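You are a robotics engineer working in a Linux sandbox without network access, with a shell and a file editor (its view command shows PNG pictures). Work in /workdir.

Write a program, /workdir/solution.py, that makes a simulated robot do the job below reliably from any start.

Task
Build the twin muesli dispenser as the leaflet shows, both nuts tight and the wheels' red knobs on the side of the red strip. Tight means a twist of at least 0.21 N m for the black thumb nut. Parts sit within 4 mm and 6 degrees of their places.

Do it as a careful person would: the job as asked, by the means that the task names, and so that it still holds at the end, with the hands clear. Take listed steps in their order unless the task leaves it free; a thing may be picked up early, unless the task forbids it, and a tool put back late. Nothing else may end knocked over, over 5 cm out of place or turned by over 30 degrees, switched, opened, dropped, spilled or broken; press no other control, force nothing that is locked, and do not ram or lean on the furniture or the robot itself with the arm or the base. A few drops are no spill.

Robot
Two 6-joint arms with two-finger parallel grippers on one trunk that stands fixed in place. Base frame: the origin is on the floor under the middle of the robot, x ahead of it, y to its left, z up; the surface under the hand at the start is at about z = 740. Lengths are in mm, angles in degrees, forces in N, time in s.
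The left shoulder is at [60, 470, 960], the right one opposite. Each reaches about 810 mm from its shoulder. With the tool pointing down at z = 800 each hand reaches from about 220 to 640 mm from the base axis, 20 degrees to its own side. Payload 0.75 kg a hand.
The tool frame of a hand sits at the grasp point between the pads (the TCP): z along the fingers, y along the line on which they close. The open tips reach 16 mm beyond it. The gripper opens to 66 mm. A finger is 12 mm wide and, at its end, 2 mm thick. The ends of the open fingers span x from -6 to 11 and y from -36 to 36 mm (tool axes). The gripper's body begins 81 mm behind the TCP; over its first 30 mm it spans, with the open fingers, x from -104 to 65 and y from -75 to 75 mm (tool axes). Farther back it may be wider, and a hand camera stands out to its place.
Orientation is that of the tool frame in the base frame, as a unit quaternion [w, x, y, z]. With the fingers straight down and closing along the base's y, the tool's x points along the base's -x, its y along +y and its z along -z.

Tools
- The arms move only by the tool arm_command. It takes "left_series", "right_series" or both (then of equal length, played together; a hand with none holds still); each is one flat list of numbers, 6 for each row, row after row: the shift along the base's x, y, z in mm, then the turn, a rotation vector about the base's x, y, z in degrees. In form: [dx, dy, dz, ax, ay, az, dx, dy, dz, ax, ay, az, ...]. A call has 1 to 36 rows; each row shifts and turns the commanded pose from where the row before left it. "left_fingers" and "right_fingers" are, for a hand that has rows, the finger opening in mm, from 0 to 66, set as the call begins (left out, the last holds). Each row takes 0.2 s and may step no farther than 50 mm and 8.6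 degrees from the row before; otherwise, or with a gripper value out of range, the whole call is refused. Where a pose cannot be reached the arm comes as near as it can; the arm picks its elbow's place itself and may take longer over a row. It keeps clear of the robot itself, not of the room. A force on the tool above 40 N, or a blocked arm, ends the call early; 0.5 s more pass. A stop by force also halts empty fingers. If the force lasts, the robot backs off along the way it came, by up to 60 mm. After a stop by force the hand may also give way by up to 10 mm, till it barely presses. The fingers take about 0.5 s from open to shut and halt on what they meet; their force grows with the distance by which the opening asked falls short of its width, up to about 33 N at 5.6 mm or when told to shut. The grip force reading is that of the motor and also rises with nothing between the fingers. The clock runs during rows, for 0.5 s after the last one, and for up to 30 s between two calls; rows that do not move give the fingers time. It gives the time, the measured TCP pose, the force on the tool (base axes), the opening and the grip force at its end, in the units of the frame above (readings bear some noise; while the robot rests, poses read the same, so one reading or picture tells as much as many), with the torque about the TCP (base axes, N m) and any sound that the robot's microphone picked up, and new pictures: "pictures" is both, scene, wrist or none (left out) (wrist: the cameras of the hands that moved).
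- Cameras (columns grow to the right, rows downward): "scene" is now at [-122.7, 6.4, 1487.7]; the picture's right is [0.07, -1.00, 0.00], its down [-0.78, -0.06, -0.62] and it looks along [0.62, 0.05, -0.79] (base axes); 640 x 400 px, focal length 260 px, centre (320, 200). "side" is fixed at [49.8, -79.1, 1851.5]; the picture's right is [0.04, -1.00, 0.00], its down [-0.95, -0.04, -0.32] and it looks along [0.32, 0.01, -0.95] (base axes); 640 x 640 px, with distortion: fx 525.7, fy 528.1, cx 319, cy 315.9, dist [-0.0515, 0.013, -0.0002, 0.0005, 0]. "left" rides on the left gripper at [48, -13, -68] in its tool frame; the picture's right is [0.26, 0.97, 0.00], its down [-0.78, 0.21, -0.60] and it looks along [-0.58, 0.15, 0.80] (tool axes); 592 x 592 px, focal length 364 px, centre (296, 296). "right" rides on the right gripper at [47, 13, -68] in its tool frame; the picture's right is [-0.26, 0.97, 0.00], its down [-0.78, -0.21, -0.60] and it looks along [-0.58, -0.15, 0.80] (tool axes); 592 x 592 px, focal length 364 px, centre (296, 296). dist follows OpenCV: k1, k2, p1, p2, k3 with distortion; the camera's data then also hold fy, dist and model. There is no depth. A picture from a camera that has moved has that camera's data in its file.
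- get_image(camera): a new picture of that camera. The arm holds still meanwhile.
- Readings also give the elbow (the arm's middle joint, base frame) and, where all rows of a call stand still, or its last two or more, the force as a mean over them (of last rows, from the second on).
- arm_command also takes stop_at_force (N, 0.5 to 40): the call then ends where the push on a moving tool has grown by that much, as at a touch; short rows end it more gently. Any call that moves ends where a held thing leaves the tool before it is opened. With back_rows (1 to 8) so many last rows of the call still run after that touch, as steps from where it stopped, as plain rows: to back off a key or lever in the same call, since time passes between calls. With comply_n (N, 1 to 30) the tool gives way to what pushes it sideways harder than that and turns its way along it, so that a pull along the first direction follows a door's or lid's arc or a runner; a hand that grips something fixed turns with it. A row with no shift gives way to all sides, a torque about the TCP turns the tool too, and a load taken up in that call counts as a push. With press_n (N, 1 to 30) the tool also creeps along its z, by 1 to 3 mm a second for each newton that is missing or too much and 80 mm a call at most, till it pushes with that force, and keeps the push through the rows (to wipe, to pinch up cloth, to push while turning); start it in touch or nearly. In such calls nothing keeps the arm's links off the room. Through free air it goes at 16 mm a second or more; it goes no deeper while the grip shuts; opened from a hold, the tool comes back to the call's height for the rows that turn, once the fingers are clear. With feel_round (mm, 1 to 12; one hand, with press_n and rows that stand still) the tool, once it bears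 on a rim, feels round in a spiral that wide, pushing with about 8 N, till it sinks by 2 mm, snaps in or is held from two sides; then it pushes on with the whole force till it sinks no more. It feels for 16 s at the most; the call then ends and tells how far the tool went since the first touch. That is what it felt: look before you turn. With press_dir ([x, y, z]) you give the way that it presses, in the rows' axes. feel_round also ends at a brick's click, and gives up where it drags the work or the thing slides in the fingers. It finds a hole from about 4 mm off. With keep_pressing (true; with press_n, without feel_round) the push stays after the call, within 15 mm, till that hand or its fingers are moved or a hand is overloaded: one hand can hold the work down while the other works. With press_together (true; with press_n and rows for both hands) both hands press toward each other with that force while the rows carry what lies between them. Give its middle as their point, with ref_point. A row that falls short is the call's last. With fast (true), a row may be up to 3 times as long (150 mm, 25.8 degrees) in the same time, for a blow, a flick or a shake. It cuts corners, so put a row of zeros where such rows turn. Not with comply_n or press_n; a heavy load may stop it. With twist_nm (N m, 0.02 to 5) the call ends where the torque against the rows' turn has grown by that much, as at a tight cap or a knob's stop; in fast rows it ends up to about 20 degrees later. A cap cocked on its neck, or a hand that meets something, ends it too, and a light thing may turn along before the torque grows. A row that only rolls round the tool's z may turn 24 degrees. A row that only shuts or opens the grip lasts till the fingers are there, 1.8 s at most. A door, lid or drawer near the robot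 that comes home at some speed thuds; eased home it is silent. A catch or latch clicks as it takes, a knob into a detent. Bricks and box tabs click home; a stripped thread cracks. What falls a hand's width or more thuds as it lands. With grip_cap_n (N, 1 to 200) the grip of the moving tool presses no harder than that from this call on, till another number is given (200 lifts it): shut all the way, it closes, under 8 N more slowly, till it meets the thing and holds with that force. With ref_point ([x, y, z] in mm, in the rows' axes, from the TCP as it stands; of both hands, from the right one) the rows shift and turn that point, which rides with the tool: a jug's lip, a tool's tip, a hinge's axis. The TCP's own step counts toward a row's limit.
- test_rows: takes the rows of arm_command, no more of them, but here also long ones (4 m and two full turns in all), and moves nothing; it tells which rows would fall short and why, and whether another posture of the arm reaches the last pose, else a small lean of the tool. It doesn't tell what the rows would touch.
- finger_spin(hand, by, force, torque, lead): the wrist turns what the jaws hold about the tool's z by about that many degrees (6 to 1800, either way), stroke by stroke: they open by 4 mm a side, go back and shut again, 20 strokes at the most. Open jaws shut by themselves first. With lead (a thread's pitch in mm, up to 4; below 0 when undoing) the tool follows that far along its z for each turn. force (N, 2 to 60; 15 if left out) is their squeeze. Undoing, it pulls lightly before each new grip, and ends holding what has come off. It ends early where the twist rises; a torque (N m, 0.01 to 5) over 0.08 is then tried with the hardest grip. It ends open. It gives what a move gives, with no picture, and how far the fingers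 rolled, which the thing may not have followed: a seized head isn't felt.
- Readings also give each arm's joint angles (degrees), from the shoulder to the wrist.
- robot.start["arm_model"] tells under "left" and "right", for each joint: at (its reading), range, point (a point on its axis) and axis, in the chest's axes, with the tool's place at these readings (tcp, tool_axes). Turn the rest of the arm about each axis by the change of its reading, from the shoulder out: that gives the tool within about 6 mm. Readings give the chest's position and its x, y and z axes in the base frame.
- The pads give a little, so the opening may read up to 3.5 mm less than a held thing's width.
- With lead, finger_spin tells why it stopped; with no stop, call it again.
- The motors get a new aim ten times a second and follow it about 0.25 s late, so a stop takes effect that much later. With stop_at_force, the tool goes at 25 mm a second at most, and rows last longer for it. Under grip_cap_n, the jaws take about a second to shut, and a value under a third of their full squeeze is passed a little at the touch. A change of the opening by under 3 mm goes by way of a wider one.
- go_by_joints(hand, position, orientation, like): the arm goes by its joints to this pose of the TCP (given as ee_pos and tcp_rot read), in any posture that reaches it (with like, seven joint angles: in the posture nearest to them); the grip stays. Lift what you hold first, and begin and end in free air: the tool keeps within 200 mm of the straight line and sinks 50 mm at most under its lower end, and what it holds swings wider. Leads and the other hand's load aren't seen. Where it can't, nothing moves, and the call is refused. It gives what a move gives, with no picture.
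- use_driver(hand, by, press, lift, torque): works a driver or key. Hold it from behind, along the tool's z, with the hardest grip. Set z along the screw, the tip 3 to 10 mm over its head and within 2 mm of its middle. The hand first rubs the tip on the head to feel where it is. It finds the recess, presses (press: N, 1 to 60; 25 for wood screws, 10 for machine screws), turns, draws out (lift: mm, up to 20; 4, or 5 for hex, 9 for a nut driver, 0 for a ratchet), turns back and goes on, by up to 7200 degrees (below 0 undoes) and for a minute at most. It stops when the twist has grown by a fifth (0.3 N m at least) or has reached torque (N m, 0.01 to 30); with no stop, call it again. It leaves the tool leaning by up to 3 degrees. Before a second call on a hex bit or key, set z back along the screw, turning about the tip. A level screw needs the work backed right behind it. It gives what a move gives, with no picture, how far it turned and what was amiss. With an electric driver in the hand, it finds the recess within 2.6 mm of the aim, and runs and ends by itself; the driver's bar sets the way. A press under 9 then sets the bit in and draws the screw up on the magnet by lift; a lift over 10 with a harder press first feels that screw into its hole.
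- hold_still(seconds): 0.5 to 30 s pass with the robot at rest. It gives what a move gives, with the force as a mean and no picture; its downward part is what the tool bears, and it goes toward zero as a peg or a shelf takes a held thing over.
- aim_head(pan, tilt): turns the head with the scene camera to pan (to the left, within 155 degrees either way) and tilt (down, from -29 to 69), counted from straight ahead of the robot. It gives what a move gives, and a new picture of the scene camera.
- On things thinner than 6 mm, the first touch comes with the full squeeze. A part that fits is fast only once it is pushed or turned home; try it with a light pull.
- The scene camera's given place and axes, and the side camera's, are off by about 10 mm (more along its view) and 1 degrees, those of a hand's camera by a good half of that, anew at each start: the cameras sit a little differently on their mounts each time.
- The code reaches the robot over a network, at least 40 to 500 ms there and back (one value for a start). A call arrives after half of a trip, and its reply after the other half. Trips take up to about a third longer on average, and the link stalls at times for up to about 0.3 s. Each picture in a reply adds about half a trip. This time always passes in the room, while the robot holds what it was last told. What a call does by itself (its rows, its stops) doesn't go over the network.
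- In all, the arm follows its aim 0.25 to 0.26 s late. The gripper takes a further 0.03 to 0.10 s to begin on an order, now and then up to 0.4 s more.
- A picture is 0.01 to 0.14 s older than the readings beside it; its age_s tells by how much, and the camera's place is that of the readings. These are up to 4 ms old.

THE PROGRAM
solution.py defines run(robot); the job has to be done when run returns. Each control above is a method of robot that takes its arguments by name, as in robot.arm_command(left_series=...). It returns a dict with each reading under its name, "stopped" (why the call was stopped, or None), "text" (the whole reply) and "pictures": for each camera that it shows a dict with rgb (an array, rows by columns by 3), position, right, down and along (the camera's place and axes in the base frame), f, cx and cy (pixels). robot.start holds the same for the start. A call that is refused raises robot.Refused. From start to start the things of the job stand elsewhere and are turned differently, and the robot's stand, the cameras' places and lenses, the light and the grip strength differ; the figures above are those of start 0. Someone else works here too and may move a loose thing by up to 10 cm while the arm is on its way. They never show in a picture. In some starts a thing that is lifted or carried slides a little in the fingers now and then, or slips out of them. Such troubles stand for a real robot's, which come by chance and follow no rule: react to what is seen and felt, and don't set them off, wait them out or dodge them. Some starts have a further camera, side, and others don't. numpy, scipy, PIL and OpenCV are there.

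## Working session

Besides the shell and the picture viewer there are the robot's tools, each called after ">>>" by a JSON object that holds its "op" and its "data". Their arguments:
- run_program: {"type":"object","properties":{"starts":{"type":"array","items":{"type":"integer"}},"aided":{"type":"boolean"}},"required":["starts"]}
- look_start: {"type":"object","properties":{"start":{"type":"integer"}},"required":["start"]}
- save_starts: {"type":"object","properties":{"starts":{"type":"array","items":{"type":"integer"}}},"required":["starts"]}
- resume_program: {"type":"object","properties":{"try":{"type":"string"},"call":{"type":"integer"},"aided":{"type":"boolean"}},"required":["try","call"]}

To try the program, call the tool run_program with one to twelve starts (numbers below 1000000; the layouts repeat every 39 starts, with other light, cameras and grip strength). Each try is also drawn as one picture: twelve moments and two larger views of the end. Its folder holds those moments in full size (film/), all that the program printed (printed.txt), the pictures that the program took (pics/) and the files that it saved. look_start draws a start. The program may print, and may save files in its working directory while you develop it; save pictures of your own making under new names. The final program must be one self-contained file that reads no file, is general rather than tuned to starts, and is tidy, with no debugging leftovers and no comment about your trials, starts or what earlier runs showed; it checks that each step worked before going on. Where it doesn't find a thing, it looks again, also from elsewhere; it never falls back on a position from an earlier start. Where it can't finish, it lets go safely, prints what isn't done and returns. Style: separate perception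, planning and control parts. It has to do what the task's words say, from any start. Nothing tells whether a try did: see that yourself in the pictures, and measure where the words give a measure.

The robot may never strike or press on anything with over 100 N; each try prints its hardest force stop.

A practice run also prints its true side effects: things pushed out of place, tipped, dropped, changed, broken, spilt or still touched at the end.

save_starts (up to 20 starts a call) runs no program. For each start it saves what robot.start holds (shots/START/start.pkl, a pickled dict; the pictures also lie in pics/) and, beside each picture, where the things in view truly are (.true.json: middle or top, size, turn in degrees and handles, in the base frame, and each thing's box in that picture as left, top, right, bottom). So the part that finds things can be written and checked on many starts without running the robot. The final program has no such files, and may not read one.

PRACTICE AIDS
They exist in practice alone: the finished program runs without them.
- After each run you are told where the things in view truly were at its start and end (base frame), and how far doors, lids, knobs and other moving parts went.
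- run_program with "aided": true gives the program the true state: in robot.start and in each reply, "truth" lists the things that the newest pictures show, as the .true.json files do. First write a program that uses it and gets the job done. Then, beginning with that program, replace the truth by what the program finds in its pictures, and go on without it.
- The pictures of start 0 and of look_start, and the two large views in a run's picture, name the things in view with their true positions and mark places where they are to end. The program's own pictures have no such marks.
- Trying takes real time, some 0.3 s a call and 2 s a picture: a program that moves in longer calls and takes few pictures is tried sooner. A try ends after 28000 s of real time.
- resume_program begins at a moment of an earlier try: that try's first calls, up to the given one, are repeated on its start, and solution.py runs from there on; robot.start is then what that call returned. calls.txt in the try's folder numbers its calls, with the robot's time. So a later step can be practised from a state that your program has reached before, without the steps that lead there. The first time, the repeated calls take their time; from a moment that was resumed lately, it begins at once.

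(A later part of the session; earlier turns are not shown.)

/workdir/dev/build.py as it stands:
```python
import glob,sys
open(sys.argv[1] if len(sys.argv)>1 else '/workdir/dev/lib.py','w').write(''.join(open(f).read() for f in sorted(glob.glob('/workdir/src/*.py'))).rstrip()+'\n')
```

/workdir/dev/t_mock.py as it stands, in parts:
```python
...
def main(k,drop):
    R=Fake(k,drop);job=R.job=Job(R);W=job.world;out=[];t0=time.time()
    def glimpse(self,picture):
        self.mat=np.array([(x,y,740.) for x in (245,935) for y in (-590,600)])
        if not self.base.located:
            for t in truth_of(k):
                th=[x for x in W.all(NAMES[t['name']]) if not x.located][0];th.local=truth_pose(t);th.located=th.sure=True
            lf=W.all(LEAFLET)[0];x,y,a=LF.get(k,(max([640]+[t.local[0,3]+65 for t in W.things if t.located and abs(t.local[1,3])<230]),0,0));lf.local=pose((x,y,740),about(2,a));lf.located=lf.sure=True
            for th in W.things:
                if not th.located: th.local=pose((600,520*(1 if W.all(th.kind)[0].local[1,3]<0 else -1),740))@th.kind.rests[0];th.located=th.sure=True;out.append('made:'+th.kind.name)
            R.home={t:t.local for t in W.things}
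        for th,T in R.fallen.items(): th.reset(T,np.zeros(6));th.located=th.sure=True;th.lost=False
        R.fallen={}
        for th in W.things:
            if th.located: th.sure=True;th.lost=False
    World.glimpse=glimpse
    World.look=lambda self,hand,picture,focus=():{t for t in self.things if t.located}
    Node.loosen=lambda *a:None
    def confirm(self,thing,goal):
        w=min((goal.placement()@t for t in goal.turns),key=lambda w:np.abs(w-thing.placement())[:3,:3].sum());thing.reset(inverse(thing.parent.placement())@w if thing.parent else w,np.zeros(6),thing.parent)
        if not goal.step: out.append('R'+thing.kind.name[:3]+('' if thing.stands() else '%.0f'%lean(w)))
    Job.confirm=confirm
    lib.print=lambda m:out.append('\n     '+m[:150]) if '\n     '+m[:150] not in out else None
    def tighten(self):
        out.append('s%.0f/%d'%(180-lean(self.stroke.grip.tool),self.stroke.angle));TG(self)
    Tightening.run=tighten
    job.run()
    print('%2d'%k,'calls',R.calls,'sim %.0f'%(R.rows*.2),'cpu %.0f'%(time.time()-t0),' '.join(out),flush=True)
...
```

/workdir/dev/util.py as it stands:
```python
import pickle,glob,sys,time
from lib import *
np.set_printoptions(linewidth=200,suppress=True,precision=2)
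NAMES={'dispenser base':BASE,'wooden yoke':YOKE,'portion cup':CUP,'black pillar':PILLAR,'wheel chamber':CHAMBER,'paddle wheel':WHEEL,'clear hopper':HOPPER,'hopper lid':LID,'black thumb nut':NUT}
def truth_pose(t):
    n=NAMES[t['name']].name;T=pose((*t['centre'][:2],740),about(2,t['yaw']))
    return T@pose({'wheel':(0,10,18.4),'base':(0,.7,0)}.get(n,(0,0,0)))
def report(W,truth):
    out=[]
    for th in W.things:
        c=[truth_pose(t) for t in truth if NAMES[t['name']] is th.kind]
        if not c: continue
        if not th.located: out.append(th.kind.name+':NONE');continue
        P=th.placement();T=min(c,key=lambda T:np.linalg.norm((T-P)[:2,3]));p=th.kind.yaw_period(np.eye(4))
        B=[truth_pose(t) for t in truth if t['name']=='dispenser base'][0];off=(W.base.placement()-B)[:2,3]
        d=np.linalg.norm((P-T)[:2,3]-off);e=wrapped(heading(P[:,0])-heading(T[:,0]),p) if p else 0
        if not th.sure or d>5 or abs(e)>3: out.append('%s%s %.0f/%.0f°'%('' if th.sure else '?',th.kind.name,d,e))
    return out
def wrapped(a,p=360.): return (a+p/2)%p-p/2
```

```bash
cd /workdir; cat src/55_planner.py
```

```text
# ---------------------------------------------------------------------------
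# Planning: free postures and routes
# ---------------------------------------------------------------------------

def trunk_shape():
    shape = Shape()
    shape.block((-100, 177), pair(620), (770, 835), BLACK)
    for side in pair(470):
        shape.drum((100, 70), (835, 900), BLACK, frame=pose((60, side, 0)), outline=False)
    return shape.finish()


TRUNK = trunk_shape()
HOVER, LIFT, ABOVE = 55.0, 30.0, 18.0
EASY, FEASIBLE = 14.0, 40.0


def height_of(body):
    return carry(body[1], body[0].hull)[:, 2].min() - TABLE


def backed(tools, distance):
    return tools @ pose((0, 0, -distance))


def lifted(frames, height):
    return pose(height * UP) @ frames


def strain(hand, tools):
    """The cost of the posture at each tool pose; infinite where it is out of reach."""
    joints = hand.joints_for(tools)
    room = hand.linkage.room(joints)
    tilt = np.degrees(np.arccos(np.clip(-tools[..., 2, 2], -1, 1)))
    cost = (np.maximum(25 - room, 0) / 14) ** 2 + (np.maximum(13 - room, 0) / 3.5) ** 2
    cost += (tilt / 35) ** 2 + (joints[..., 3] / 90) ** 2 + (joints[..., 5] / 200) ** 2
    return np.where((room > 0) & (tilt < 75), cost, np.inf)


def arm_gap(hand, joints, opening, obstacles, limit, load=None):
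    """How near an arm in this posture, or its load, comes to the obstacles, the table or the trunk."""
    jaws, gripper, forearm, _ = hand.bodies(joints, opening)
    bodies = [jaws, gripper, forearm] + ([(load.shape, jaws[1] @ load.local)] if load else [])
    limit = min(limit, height_of(jaws) + 12, *map(height_of, bodies[1:]))
    for body, obstacle in itertools.product(bodies, obstacles + [(TRUNK, np.eye(4))]):
        if limit > 0:
            limit = gap_between(body, obstacle, limit)
    return limit


class Site:
    """The ways to hold a part at one place, where it may have any of some poses."""

    def __init__(self, hands, grips, poses, obstacles, entry=0.0):
        self.hands, self.grips, self.obstacles, self.place = hands, grips, obstacles, poses[0, :3, 3]
        tools = np.array([lifted(poses, grip.drop if entry else 0) @ grip.tool for grip in grips])
        top = lifted(poses @ np.array([grip.tool for grip in grips])[:, None], max(entry + ABOVE, LIFT))
        self.stations = np.stack([tools, backed(tools, HOVER / 2), backed(tools, HOVER), top], 2)
        self.strains = {hand: strain(hand, self.stations).max(-1) for hand in hands}
        self.known = {}

    def best(self, hand, g):
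        """The cost and the index of the best pose for a hand with grip g; tight places cost more."""
        if (hand, g) not in self.known:
            best, strains = (np.inf, -1), self.strains[hand][g]
            for index in np.argsort(strains):
                if strains[index] < best[0]:
                    best = min(best, (strains[index] + self.tightness(hand, g, index), index))
            self.known[hand, g] = best
        return self.known[hand, g]

    def usable(self):
        return transfer(self, self) is not None

    def tightness(self, hand, g, index):
        opening, tools, gap = self.grips[g].opening, self.stations[g, index], 12.0
        if height_of((hand.jaws(opening), tools[0])) < 1:
            return np.inf
        for tool in tools:
            gap = arm_gap(hand, hand.joints_for(tool), opening, self.obstacles, gap)
            if gap < 2:
                return np.inf
        return ((12 - gap) / 6) ** 2


@dataclass
class Transfer:
    """A hand, a grip, and which of the part's poses it takes at either site."""
    cost: float
    hand: Hand
    grip: Grip
    twin: int
    turn: int


def transfer(source, target, limit=np.inf):
    """The best way from one site to another with one grip, for less than the limit; None if there is none."""
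    own, best = np.array([grip.cost for grip in source.grips]), None
    options = [(bound, hand, g) for hand in source.hands
               for g, bound in enumerate(own + source.strains[hand].min(1) + target.strains[hand].min(1))]
    for bound, hand, g in sorted(options, key=lambda option: option[0]):
        if bound >= limit:
            break
        picking, index = source.best(hand, g)
        if picking < limit and (cost := own[g] + picking + target.best(hand, g)[0]) < limit:
            limit = cost
            best = Transfer(cost, hand, source.grips[g], index, target.best(hand, g)[1])
    return best


@dataclass
class Stroke:
    """A hand, its grip on a nut, and how far it can turn the nut with that grip."""
    hand: Hand
    grip: Grip
    angle: float


@dataclass
class Haul:
    """A hand, its grip on one of the base's rods, the shift of that rod and the pose that the base will take."""
    hand: Hand
    grip: Grip
    shift: np.ndarray
    end: np.ndarray


class Planner:
    def __init__(self, world):
        self.world, self.home = world, None
        self.random = np.random.default_rng(0)

    def obstacles(self, *ignored, moved=None):
        """The shapes and poses of the things at rest, some of them perhaps at other poses."""
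        return [(thing.shape, (moved or {}).get(thing, thing.placement())) for thing in self.world.things
                if thing.located and not thing.held() and thing not in ignored]

    def gap(self, hand):
        return arm_gap(hand, hand.joints, None, self.obstacles(), 30, self.world.load(hand))

    def site(self, thing, goal=None, obstacles=None):
        """The site of a part where it is, or at a goal."""
        goal = goal or Goal(thing.placement(), thing.kind.twins)
        return Site(self.world.hands, grips_for(thing.kind), goal.placement() @ np.array(goal.turns),
                    obstacles or self.obstacles(thing), goal.entry())

    def remoteness(self, base):
        """With the base at this pose, how far from the nearer shoulder the hardest hopper or wheel is fitted."""
        places = carry(base, list(itertools.product(pair(50), (0, -46), [0])))
        return max(min(np.linalg.norm((place - hand.linkage.shoulder)[:2]) for hand in self.world.hands)
                   for place in places)

    def haul(self):
        """The best way to drag a remote base nearer, within 4 cm of where it first stood; None if there is none."""
        base, hands, best = self.world.base, self.world.hands, None
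        start, others, least = base.placement(), self.obstacles(base), self.remoteness(base.placement()) - 5
        self.home = start[:3, 3].copy() if self.home is None else self.home
        if least < 670:
            return None
        for x, angle, length in itertools.product(ROD_GRIPS, range(0, 360, 15), (25, 40, 55, 70)):
            shift, (rod, pivot) = length * about(2, angle)[:, 0], carry(start, [(x, 0, 0), (-x, 0, 0)])
            end = pose(rod + shift, about(2, heading(x * (rod + shift - pivot)))) @ pose((-x, 0, 0))
            cost = max(self.remoteness(end), 660) + length / 10
            if (cost < least and np.linalg.norm(end[:3, 3] - self.home) < 40
                    and all(gap_between((base.shape, end), other, 10) >= 10 for other in others)):
                plan = transfer(Site(hands, ROD_GRIPS[x], start[None], others + [base.body()]),
                                Site(hands, ROD_GRIPS[x], shifted(start, shift)[None], others), FEASIBLE)
                if plan:
                    best, least = Haul(plan.hand, plan.grip, shift, end), cost
        return best

    def forecast(self, agenda):
        """For each loose part, its sites on the table and in the dispenser once the earlier parts are in."""
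        sites, moved = {}, {}
        for place in agenda.places:
            thing = None if place.filled() else agenda.part_for(place, moved)
            if thing:
                obstacles, goal = self.obstacles(thing, moved=moved), agenda.goal(place)
                sites[thing] = self.site(thing, None, obstacles), self.site(thing, goal, obstacles)
                moved[thing] = goal.placement()
        return sites

    def free_spots(self, thing):
        """Places well inside the mat where this thing could stand clear of the others."""
        spots = np.array([(x, y, TABLE) for x in range(250, 600, 25) for y in range(-500, 501, 25)])
        spots, needed = spots[self.world.inset(spots) > 70], np.ptp(thing.shape.hull, axis=0)[:2].min() / 2 + 28
        for shape, placement in self.obstacles(thing):
            spots = spots[outside(carry(placement, shape.hull), spots) > needed]
        return spots

    def stops(self, thing, spots, rest):
        """Goals on the table at these spots, in this rest, that leave room all round."""
        obstacles, middle = self.obstacles(thing), carry(rest, thing.shape.middle) * (1, 1, 0)
        for spot, yaw in itertools.product(spots, np.arange(0, thing.kind.yaw_period(rest) or 1, 30)):
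            placement = pose(spot, about(2, yaw)) @ pose(-middle) @ rest
            if min(gap_between((thing.shape, placement), other, 20) for other in obstacles) >= 20:
                yield Goal(placement, thing.kind.twins)

    def handy_spots(self, thing, places, away_from=None):
        """A choice of free spots, in easy reach of the arms nearest to some places; those near the thing first."""
        shoulders = [min((hand.linkage.shoulder for hand in self.world.hands),
                         key=lambda shoulder: np.linalg.norm(shoulder - place)) for place in places]
        spots = [spot for spot in self.free_spots(thing)
                 if not away_from or np.linalg.norm(spot - away_from.centre()) > 130]
        spots.sort(key=lambda spot: np.linalg.norm(spot - thing.centre()) + sum(
            max(np.linalg.norm(spot - shoulder) - 500, 0) ** 2 / 10 for shoulder in shoulders))
        return spots[:3] + spots[3:80:8]

    def relay(self, thing, target, rest, limit=FEASIBLE, away_from=None, all_the_way=True):
        """A goal on the table, in this rest, by way of which a part gets to a site; or None.

        If it need not get all the way, it is enough that it can be picked there among the site's obstacles.
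        """
        source, best = self.site(thing), None
        if not (source.usable() and target.usable()):
            return None
        places = (source.place, target.place) if all_the_way else (source.place,)
        for goal in self.stops(thing, self.handy_spots(thing, places, away_from), rest):
            first = transfer(source, self.site(thing, goal), limit)
            stop = first and self.site(thing, goal, target.obstacles)
            onward = first and transfer(stop, target if all_the_way else stop, limit - first.cost)
            if onward:
                best, limit = goal, first.cost + onward.cost - 0.5
        return best

    def righting(self, thing):
        """A goal on the table that takes a fallen part a step nearer to standing upright, or None."""
        spots, rests = self.handy_spots(thing, [thing.centre()])[::3], thing.kind.rests
        for count, rest in enumerate(rests):
            better = [goal.local for other in rests[:count or 1] for goal in self.stops(thing, spots, other)]
            goal = better and self.relay(thing, self.site(thing, Goal(np.eye(4), better)), rest, 2 * FEASIBLE)
            if goal:
                return goal
        return None

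    def blocker(self, thing):
        """A loose neighbour without which a hemmed-in part could be picked, or None."""
        if self.site(thing).usable():
            return None
        loose = [other for other in self.world.things if other.located and other.parent is None
                 and other.kind in GRIPS and other is not thing]
        loose.sort(key=lambda other: gap_between(thing.body(), other.body(), 200))
        return next((other for other in loose[:4]
                     if self.site(thing, None, self.obstacles(thing, other)).usable()), None)

    def preparation(self, agenda, settled, easy=EASY):
        """A part and a goal on the table for it that make a later step easier, if that step is not easy yet."""
        sites = self.forecast(agenda)
        for thing, (source, target) in sites.items():
            if thing.stands() and (thing in settled or transfer(source, target, easy)):
                continue
            direct = thing.stands() and transfer(source, target)
            if thing.stands():
                goal = self.relay(thing, target, thing.kind.rests[0], direct.cost if direct else 2 * FEASIBLE)
            else:
                goal = self.righting(thing)
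            if goal:
                return thing, goal
            if direct:
                settled.add(thing)
            elif not source.usable():
                mover = self.blocker(thing) or thing
                goal = self.relay(mover, sites[mover][1], mover.kind.rests[0], away_from=thing, all_the_way=False)
                if goal:
                    return mover, goal
        return None, None

    def best_turn(self, hand, grip, goal):
        """The cost and the index of the goal's best turn for the load, as it lies in the fingers now."""
        load = self.world.load(hand)
        grip = replace(grip, tool=inverse(load.local))
        poses = goal.placement() @ np.array(goal.turns)
        return Site([hand], [grip], poses, self.obstacles(), goal.entry()).best(hand, 0)

    def aside(self, hand, grip):
        """A goal on the table for the load and its best turn: upright, else in another rest, else as it hangs."""
        load, home = self.world.load(hand), hand.linkage.shoulder * (0, 0.6, 0) + (400, 0, TABLE)
        spots = sorted(self.free_spots(load), key=lambda spot: np.linalg.norm(spot - home))
        for rest in load.kind.rests + [lifted(grounded(load.shape, DOWN @ load.local[:3, :3]), 6)]:
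            best, least = None, np.inf
            for count, goal in enumerate(self.stops(load, spots[::5] + spots, rest)):
                cost, index = self.best_turn(hand, grip, goal)
                if cost < least:
                    best, least = (goal, index), cost
                if least < count / 4 or count > 400:
                    break
            if best:
                return best
        return None

    def stroke(self, nut):
        """The best way to turn a nut on its rod, if any: a long stroke with an upright hand and a bent elbow."""
        obstacles, best, merit = self.obstacles(nut, self.world.base), None, -np.inf
        turns = np.array([spun(2, -yaw) for yaw in range(0, 720, 8)])
        for (bend, worth), grip, hand in itertools.product(((25, 1.0), (0, 0.6)), TWISTING_GRIPS, self.world.hands):
            tools = nut.placement() @ turns @ grip.tool
            postures, penalty = hand.joints_for(tools), 3 * (180 - lean(grip.tool))
            free = (hand.linkage.room(postures) > 4) & (postures[:, 2] > Linkage.STRAIGHT_ELBOW + bend)
            free &= hand.linkage.room(hand.joints_for(backed(tools, HOVER / 2))) > 0
            if worth * min(4 * free.sum(), 288) - penalty <= merit:
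                continue
            free[:45] = free[45:] = [ok and arm_gap(hand, joints, grip.opening, obstacles, 3) >= 3
                                     for ok, joints in zip(free[:45], postures)]
            linked = free[:-1] & free[1:] & (np.abs(np.diff(postures, axis=0)).max(1) < 20)
            for first in range(45):
                length = np.r_[linked[first:], False].argmin()
                angle = 8 * min(length, 36)
                if angle >= 24 and worth * angle - penalty > merit:
                    start = turns[first + max(length - 36, 0) // 2] @ grip.tool
                    best, merit = Stroke(hand, replace(grip, tool=start), angle), worth * angle - penalty
        return best

    def viewpoint(self, hand, spot, tried=()):
        """The cost and posture of a look at a spot from a direction other than those tried, and the direction."""
        eye, ray = hand.camera.local[:3, 3], hand.camera.local[:3, :3] @ unit((0, -0.3, 1))
        tools = np.array([pose(spot, about(2, yaw) @ about(1, -tilt) @ DOWN) @ pose(-eye - far * ray)
                          for yaw in range(0, 360, 20) for tilt in range(-40, 21, 10) for far in (280, 340)])
        rays, postures = tools[:, :3, :3] @ ray, hand.joints_for(tools)
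        costs = 0.5 * strain(hand, tools) + 8 * np.maximum(rays[:, 2] + 0.9, 0)
        costs += np.linalg.norm(postures - hand.joints, axis=1) / 150
        for direction in tried:
            costs += 20 * np.maximum(rays @ direction - 0.8, 0)
        obstacles = self.obstacles()
        for index in np.argsort(costs)[:np.isfinite(costs).sum()]:
            if arm_gap(hand, postures[index], 66, obstacles, 35, self.world.load(hand)) >= 35:
                return costs[index], postures[index], rays[index]
        return np.inf, None, None

    def route(self, hand, end, opening):
        """Postures that lead clear of everything from the present one to the end; None if none are found."""
        start, load, obstacles = hand.joints, self.world.load(hand), self.obstacles()

        def gap(joints):
            return arm_gap(hand, joints, opening, obstacles, 22, load)

        ends = [(hand.tool(joints)[:3, 3], gap(joints) - 3) for joints in (start, end)]
        least_room = min(-8, hand.linkage.room(start) - 1)

        def free(path):
            for a, b in zip(path, path[1:]):
                count = math.ceil(np.abs((b - a) * (10, 10, 9, 4, 4, 3)).sum() / 22)
                for joints in self.random.permutation(np.linspace(a, b, count + 1)[1:]):
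                    place = hand.tool(joints)[:3, 3]
                    needed = min(22, *(near + 0.15 * np.linalg.norm(place - point) for point, near in ends))
                    if hand.linkage.room(joints) < least_room or gap(joints) < needed:
                        return False
            return True

        def raised(joints, angle):
            joints = joints + angle * np.array([0, -1, 0.2, 0, 0.8, 0])
            return np.clip(joints, hand.linkage.LOWEST, hand.linkage.HIGHEST)

        if free([start, end]):
            return [end]
        angles = sorted(itertools.product((0, 5, 10, 16, 24, 34), repeat=2), key=lambda two: 3 * max(two) + sum(two))
        for first, last in angles[1:]:
            path = [start, raised(start, first), raised(end, last), end]
            if free(path):
                return path[1:]
        for _ in range(150):
            vias = [raised(joints + self.random.normal(0, (7, 5, 12, 12, 12, 15)), self.random.uniform(0, 35))
                    for joints in (start, end)]
            if free([start, *vias, end]):
                return [*vias, end]
        return None
```

```bash
cd /workdir; cat src/65_skills.py; cat src/50_grips.py
```

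```text
# ---------------------------------------------------------------------------
# Control: gripping, inserting and tightening, guided by the hand's camera
# ---------------------------------------------------------------------------

TIGHT = 0.335


def close_in(arm, thing, grip, distances=(HOVER / 2, 0, 0, 0), tolerance=1.3):
    """Brings the open fingers round a thing."""
    misses = 0
    for distance in distances:
        arm.line(backed(thing.placement() @ grip.tool, distance), 8)
        misses = 0 if thing in arm.look(thing) else misses + 1
        if not thing.sure or misses > 1:
            raise Setback(f"the {thing.kind.name} is no longer where it was")
        if distance == 0 and pad_error(arm.hand, thing, grip) < tolerance:
            break


def pad_error(hand, thing, grip):
    return np.linalg.norm(carry(thing.placement() @ grip.tool, PAD) - carry(hand.placement(), PAD))


def pick(arm, thing, grip):
    close_in(arm, thing, grip)
    arm.shut(grip)
    thing.support = 0.0
    thing.attach(arm.hand)
    astray = carry(thing.local @ grip.tool, PAD)[1]
    thing.local = shifted(thing.local, (0, -astray, 0)) @ grip.swing
    thing.loosen((0.7, 0.7 + abs(astray) / 2, 0.7, 1.5, 2.0, 1.5), pose(PAD))
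    arm.servo.loosen(0.1)
    arm.line(lifted(arm.hand.placement(), LIFT), 8)
    if thing not in arm.look():
        raise Setback(f"the {thing.kind.name} is not seen in the hand")


def drag(arm, base, haul):
    """Slides the base over the mat by one of its rods. Afterwards it has to be found anew."""
    close_in(arm, base, haul.grip, tolerance=2.0)
    arm.shut(haul.grip)
    base.sure = False
    arm.line(shifted(arm.hand.placement(), haul.shift), 4, picture=False, free=False)
    base.reset(haul.end, np.zeros(6))
    arm.let_go()
    arm.line(backed(arm.hand.placement(), HOVER), 10, picture=False)


class Insertion:
    """Lowers a hand's load to its goal."""

    def __init__(self, arm, goal, turn):
        self.arm, self.goal, self.turn = arm, goal, goal.turns[turn]
        self.thing, self.drop = arm.world.load(arm.hand), arm.grip.drop if goal.step else 0.0
        self.bottom = self.drop or -2.5

    def target(self):
        return self.goal.placement() @ self.turn

    def aim(self, height):
        """The tool's pose at which the load is so high over its goal."""
        return lifted(self.target(), height) @ inverse(self.thing.local)

    def height(self):
        return self.thing.placement()[2, 3] - self.target()[2, 3]

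    def gaps(self):
        """The ways from their places to the load's guiding points."""
        return carry(self.thing.placement(), self.goal.step.guides) - carry(self.target(), self.goal.step.guides)

    def look(self):
        self.arm.look(self.goal.support, self.arm.world.base)

    def hover(self, gate):
        for gap in 7.0, 5.0, 5.0, 4.5:
            self.arm.line(self.aim(gate + gap), 5, free=gate >= self.goal.entry())
            self.look()
            misfit = np.linalg.norm(self.gaps()[:, :2], axis=1).max()
            if misfit < 0.7 + 0.3 * self.goal.step.play and self.height() < gate + 9:
                break

    def press(self, height, pace, by_way_of=()):
        self.arm.follow(self.arm.postures([*by_way_of, self.aim(height)]), pace, picture=True, free=False)
        self.arm.world.jostle(1.0 if by_way_of else 0.3)
        self.look()

    def enter(self, gate):
        """Passes a height at which the load may catch. If it does, lifts it and comes down again in circles."""
        centre = np.zeros(3)
        for attempt in range(8):
            radius = min(0.8 * attempt, 2.4)
            self.hover(gate)
            circles = [shifted(self.aim(gate + 1 - 4 * share), centre + radius * about(2, 1200 * share)[0])
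                       for share in np.linspace(0, 1, 25 if attempt else 0)]
            self.press(max(gate - 7, self.bottom), max(radius, 1) if attempt else 2.5, circles)
            if self.gaps()[:, 2].max() < max(gate - 3, gate / 2, self.drop + 2.5):
                return
            centre = np.clip(-0.4 * self.gaps().mean(0), -1.5, 1.5) * (1, 1, 0)
        raise Setback(f"the {self.thing.kind.name} does not go in")

    def insert(self):
        for gate in self.goal.step.gates:
            self.enter(gate)
        for attempt in itertools.count():
            highest = self.gaps()[:, 2].max()
            if self.height() <= self.drop + 1.8 + 0.4 * attempt:
                return
            if attempt > 4:
                raise Setback(f"the {self.thing.kind.name} does not go home")
            if attempt % 2 and highest > self.drop + 3:
                self.enter(min([gate for gate in self.goal.step.gates if gate > highest - 1] + [highest + 8]))
            else:
                self.press(self.bottom - 0.7 * attempt, 6)

    def set_down(self):
        self.arm.line(self.aim(5), 6)
        self.look()
        for depth in 1.5, 3.0, 4.5:
            self.press(-depth, 3)
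            if self.height() < 1.0:
                break

    def run(self):
        """Sets the load in or down, lets go and backs off."""
        arm, thing, step = self.arm, self.thing, self.goal.step
        if step:
            self.insert()
        else:
            self.set_down()
        arm.let_go()
        thing.attach(arm.world.base if step else None)
        thing.local[2, 3] -= self.drop
        if thing.kind is WHEEL:
            thing.loosen((0.7, 1.0, 1.0, 1, 12, 1), thing.local)
        else:
            thing.relabel(inverse(self.turn))
            thing.loosen((0.7, 0.7, 1.0, 1, 1, 1))
        arm.servo.loosen(0.1)
        arm.line(backed(arm.hand.placement(), HOVER), 10)
        return thing in arm.look(thing)


class Tightening:
    """Runs a nut down its rod, stroke by stroke, till it is tight."""

    def __init__(self, arm, nut, stroke):
        self.arm, self.nut, self.stroke = arm, nut, stroke
        self.twists, self.resisted = [0.0] * 12, False

    def height(self):
        return self.nut.local[2, 3] - NUT_SEAT

    def yaw(self):
        return heading(self.arm.hand.seen_from(self.nut)[0][:, 1])

    def tight(self):
        latest = np.sort(self.twists[-12:])
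        return latest[-3:].mean() > TIGHT or latest.mean() > 0.8 * TIGHT

    def look(self):
        self.arm.world.jostle(0.4)
        if self.height() < 1.5:
            self.arm.world.all(YOKE)[0].loosen((0.15, 0.15, 0.15, 0.15, 0.05, 0.05))
        self.arm.look(self.nut)

    def turn(self, hold, room):
        """Turns the nut briskly while it is far from its seat, else by a few degrees. Gives how far it went."""
        free, before = 360 * (self.height() - 0.45) / THREAD_PITCH, self.yaw()
        start = self.nut.placement(), spun(2, before - heading(hold[:, 1])) @ hold
        if free > 20 and not self.resisted:
            self.resisted = self.arm.screw(*start, min(free, room, 250), picture=True, twist_nm=TIGHT)
        else:
            self.arm.screw(*start, 4 if self.twists[-1] > 0.15 else 10)
        self.twists.append(self.arm.twist())
        turned = (before - self.yaw() + 30) % 360 - 30
        self.nut.local[2, 3] = max(self.nut.local[2, 3] - THREAD_PITCH * turned / 360, NUT_SEAT)
        self.nut.loosen((0.02, 0.02, 0.02 + turned / 1500, 0.02, 0.02, 0))
        if self.arm.picture is not None:
            self.look()
        return turned

    def make_stroke(self):
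        self.arm.shut(self.stroke.grip)
        self.look()
        hold, turned = self.arm.hand.seen_from(self.nut)[0], 0.0
        for _ in range(40):
            turned += self.turn(hold, self.stroke.angle - turned)
            if self.tight() or turned > self.stroke.angle - 8 or not self.arm.holds():
                break
        self.arm.let_go()
        return turned

    def run(self):
        arm, nut, grip = self.arm, self.nut, self.stroke.grip
        close_in(arm, nut, grip)
        for _ in range(math.ceil(360 * (self.height() / THREAD_PITCH + 1.5) / (self.stroke.angle - 8))):
            turned = self.make_stroke()
            if self.tight():
                break
            path = arm.arc(nut.placement(), turned)[:-1] + [nut.placement() @ grip.tool]
            arm.follow(arm.postures(path), 21, picture=True)
            self.look()
            if pad_error(arm.hand, nut, grip) > 2.2:
                close_in(arm, nut, grip, (0, 0, 0), 2.2)
        if not self.tight() or self.height() > 1.5:
            raise Setback("the nut does not get tight")


# ---------------------------------------------------------------------------
# Planning: the leaflet's steps, and the ways to hold each part
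# ---------------------------------------------------------------------------

NUT_SEAT, THREAD_PITCH, THREAD_LENGTH = 103.8, 1.25, 7.5


@dataclass(eq=False)
class Step:
    """A step of the leaflet: a kind of part, what it sits on, and its places along and above the base.

    The gates are the heights over its place at which the part may catch, at its guiding points.
    """
    kind: Kind
    support: Kind
    offsets: tuple
    height: float
    gates: list
    play: float
    guides: list

    def spreads(self):
        """How far a seated part may be shifted and turned from its place, along the base's axes."""
        if self.kind is WHEEL:
            return 0.8, 1.8, 0.4, 0.5, 60, 1.5
        if self.kind is NUT:
            return 0.3, 0.3, 3.0, 2.0, 2.0, 60
        return self.play, self.play, 0.3, 0.4, 0.4, 2.5 if self.kind.period else 60


STEPS = [
    Step(CUP, BASE, pair(50), 13.8, [5.1], 1.5, [(0, 0, 0)]),
    Step(PILLAR, BASE, pair(135), 13.8, [108.2], 0.5, [(0, 0, 0), (0, 0, 40)]),
    Step(YOKE, BASE, (0,), 93.8, [28.2, 10.0], 0.7, [(-135, 0, 0), (135, 0, 0)]),
    Step(NUT, BASE, pair(135), NUT_SEAT + THREAD_LENGTH, [18.2 - THREAD_LENGTH], 0.3, [(0, 0, 0), (0, 0, 15)]),
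    Step(CHAMBER, YOKE, pair(50), 91.5, [12.3], 1.3, [(-17, -17, 0), (17, 17, 0)]),
    Step(WHEEL, CHAMBER, pair(50), 131.3, [55.2], 1.5, [(0, -26, 0), (0, 26, 0)]),
    Step(HOPPER, CHAMBER, pair(50), 157.4, [8.1], 1.3, [(-23, -23, 0), (23, 23, 0)]),
    Step(LID, HOPPER, pair(50), 257.3, [8.1], 3.0, [(0, 0, 0)]),
]


@dataclass(eq=False)
class Goal:
    """Where a part is to go, after any of some turns: a pose on its support, or on the table if it has none."""
    local: np.ndarray
    turns: list
    step: Step = None
    support: Thing = None

    def placement(self):
        return self.local if self.support is None else self.support.placement() @ self.local

    def entry(self):
        return self.step.gates[0] if self.step else 0.0

    def spreads(self):
        return np.array(self.step.spreads() if self.step else (30, 30, 0.2, 0.2, 0.2, 30))

    def nearest_to(self, thing):
        """The goal's turn that a part is nearest to, as a pose in the frame of the part's parent."""
        wanted = min((self.placement() @ turn for turn in self.turns),
                     key=lambda wanted: np.abs(wanted - thing.placement())[:3, :3].sum())
        return inverse(thing.parent.placement()) @ wanted if thing.parent else wanted

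    def reached_by(self, thing):
        error = step_between(self.nearest_to(thing), thing.local)
        if thing.kind is NUT:
            error[2] = max(error[2], 0)
        return np.all(np.abs(error) <= self.spreads() + np.multiply((1.8, 1.8, 2.5, 3, 3, 3), 1 if self.step else 2))


@dataclass(eq=False)
class Place:
    """A place in the dispenser, and the part that was put there."""
    step: Step
    offset: float
    part: Thing = None
    tight: bool = False

    def __str__(self):
        return f"the {self.step.kind.name} at {self.offset:+} mm along the base"

    def local(self):
        return pose((self.offset, 0, self.step.height - self.tight * THREAD_LENGTH))

    def filled(self):
        return self.part is not None and isinstance(self.part.parent, Thing)

    def done(self):
        return self.filled() and (self.tight or self.step.kind is not NUT)


class Agenda:
    """The dispenser's places in the leaflet's order."""

    def __init__(self, world):
        self.world = world
        self.places = [Place(step, offset) for step in STEPS for offset in step.offsets]

    def undone(self):
        return [place for place in self.places if not place.done()]

    def fill(self, place, part):
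        for other in self.places:
            if other.part is part:
                other.part, other.tight = None, False
        place.part, place.tight = part, False

    def goal(self, place):
        step = place.step
        turns = [spun(1, angle) for angle in range(0, 360, 15)] if step.kind is WHEEL else step.kind.twins
        for below in self.places:
            if below.step.kind is step.support and below.offset in (0, place.offset) and below.filled():
                return Goal(inverse(below.local()) @ place.local(), turns, step, below.part)
        return Goal(place.local(), turns, step, self.world.base)

    def part_for(self, place, taken=()):
        """The loose part that was meant for a place, else the one that lies farthest towards its side."""
        base = inverse(self.world.base.placement())
        loose = [thing for thing in self.world.all(place.step.kind)
                 if thing.located and thing.parent is None and thing not in taken]
        if place.part in loose:
            return place.part
        return max(loose, key=lambda thing: place.offset * carry(base, thing.centre())[0], default=None)


DOWN = np.diag([-1.0, 1.0, -1.0])
FROM_ABOVE = (0, 10, 20, 30, 35, 40, 45, 50, 60, -10, -20, -30, -40, -50)
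FROM_BELOW = (-60, 70, -70, 90, -90, 110, -110, 125, -125, 135, -135, 150, -150, 180)
ALL_ROUND = FROM_ABOVE + FROM_BELOW


@dataclass(eq=False)
class Grip:
    """The tool's pose in a part's frame, the part's width there and the opening that passes over it.

    With a drop, the part is let go so far above its place, and slides down the rest of the way.
    A skew grip turns the part as the fingers close; the swing is that motion, in the part's frame.
    """
    tool: np.ndarray
    width: float
    opening: float
    cost: float
    drop: float
    swing: np.ndarray

    def passes(self, shape):
        """Whether the open hand is clear of the part."""
        part = shape, np.eye(4)
        return (gap_between((jaws_shape(self.opening), self.tool), part, 1) >= 1
                and gap_between((gripper_shape(1), self.tool), part, 4) >= 4)


def grips(point, yaws, width, opening, cost=0.0, tilts=FROM_ABOVE, best_tilt=10, drop=0.0, skew=0.0,
          frame=np.eye(4), pad=PAD):
    """Grips with the pads at this point, tilted about the line on which they close."""
    swing = pose(point, about(2, skew)) @ pose(np.negative(point))
    return [Grip(frame @ pose(point, about(2, yaw + skew) @ about(1, -tilt) @ DOWN) @ pose(-pad), width, opening,
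                 cost + min(((tilt - best_tilt) / (40 if tilt > best_tilt else 25)) ** 2, 6), drop, swing)
            for yaw in yaws for tilt in tilts]


GRIPS = {
    CUP: grips((0, 0, 28), [0], 52.5, 66, tilts=ALL_ROUND),
    PILLAR: grips((0, 0, 64), [0], 23.6, 44, tilts=ALL_ROUND),
    YOKE: [grip for x in range(-60, 61, 20) for grip in grips((x, 0, 8.5), [0], 57.6, 66, abs(x) / 10)]
    + grips((0, 0, 8.5), [90], 62.6, 66, 8),
    NUT: grips((0, 0, 11.5), [0], 29.4, 48, best_tilt=0) + grips((0, 0, 8.5), [0], 29.4, 48, 2, FROM_BELOW)
    + grips((0, 0, 13.5), [0], 29.4, 48, 16, (45, 50, 53, 56), pad=PAD + 3 * UP),
    CHAMBER: grips((0, 0, 58), [90], 55.8, 66, 0, ALL_ROUND) + grips((-16, 0, 58), [0], 55.8, 66, 2.5, ALL_ROUND)
    + [grip for skew in (0, 15, -15, 30, -30)
       for grip in grips((26.2, 0, 67), pair(90), 3.3, 30, 12 + abs(skew) / 10, (0, 30, 40, 50), skew=skew)],
    WHEEL: [grip for roll in range(0, 60, 15) for drop in (0, 15)
            for grip in grips((0, -46, 0), pair(90), 29.0, 46, drop / 5, drop=drop, frame=spun(1, roll))]
    + [grip for y in (-10, 12) for grip in grips((0, y, 0), pair(90), 42.0, 58, 8)],
    HOPPER: [grip for angle in range(0, 90, 15)
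             for grip in grips((0, 39.5, 97), (0, 180), 4.2, 26, frame=spun(2, angle))]
    + grips((0, 0, 7), [0], 56, 66, 6, FROM_BELOW),
    LID: grips((0, 0, 22), [0], 20.8, 42),
}
TWISTING_GRIPS = grips((0, 0, 10.5), [0], 29.4, 46, tilts=(0, 8, -8, 16, -16, 24, -24, 32, 40), best_tilt=0,
                       pad=PAD - (2.5, 0, 0))
ROD_GRIPS = {x: grips((x, 0, 65), range(0, 360, 20), 7.8, 40) for x in pair(135)}


@functools.cache
def grips_for(kind):
    return [grip for grip in GRIPS[kind] if grip.passes(kind.shape)]
```

```bash
cd /workdir/dev; grep -q "World.reorient" t_mock.py || sed -i 's/^    Node.loosen=lambda \*a:None/    Node.loosen=lambda *a:None\n    World.reorient=lambda *a:None/' t_mock.py; export OMP_NUM_THREADS=1; cat src 2>/dev/null; python build.py 2>&1 | tail -1; cd /workdir; python dev/build.py; cd dev; (timeout 500 python t_mock.py 11 25 14 18 > /tmp/m1.txt 2>&1 &) ; timeout 500 python t_mock.py 0 1 2 3 5 > /tmp/m2.txt 2>&1; sleep 5; cat /tmp/m1.txt /tmp/m2.txt
```

```text
11 calls 509 sim 1063 cpu 51 s0/288 s0/288 
     The dispenser is built.
25 calls 566 sim 1119 cpu 75 Rwhe s0/288 s16/112 
     The dispenser is built.
14 calls 531 sim 1099 cpu 102 Rnut Rwhe s0/288 s0/288 
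     The dispenser is built.
 0 calls 492 sim 1015 cpu 49 s0/288 s0/288 
     The dispenser is built.
 1 calls 497 sim 1044 cpu 63 s0/288 s0/288 
     The dispenser is built.
 2 calls 495 sim 1029 cpu 72 s0/288 s0/288 
     The dispenser is built.
 3 calls 492 sim 1020 cpu 50 s0/288 s0/288 
     The dispenser is built.
 5 calls 536 sim 1104 cpu 46 Rcha s0/288 s8/152 
     The dispenser is built.
```

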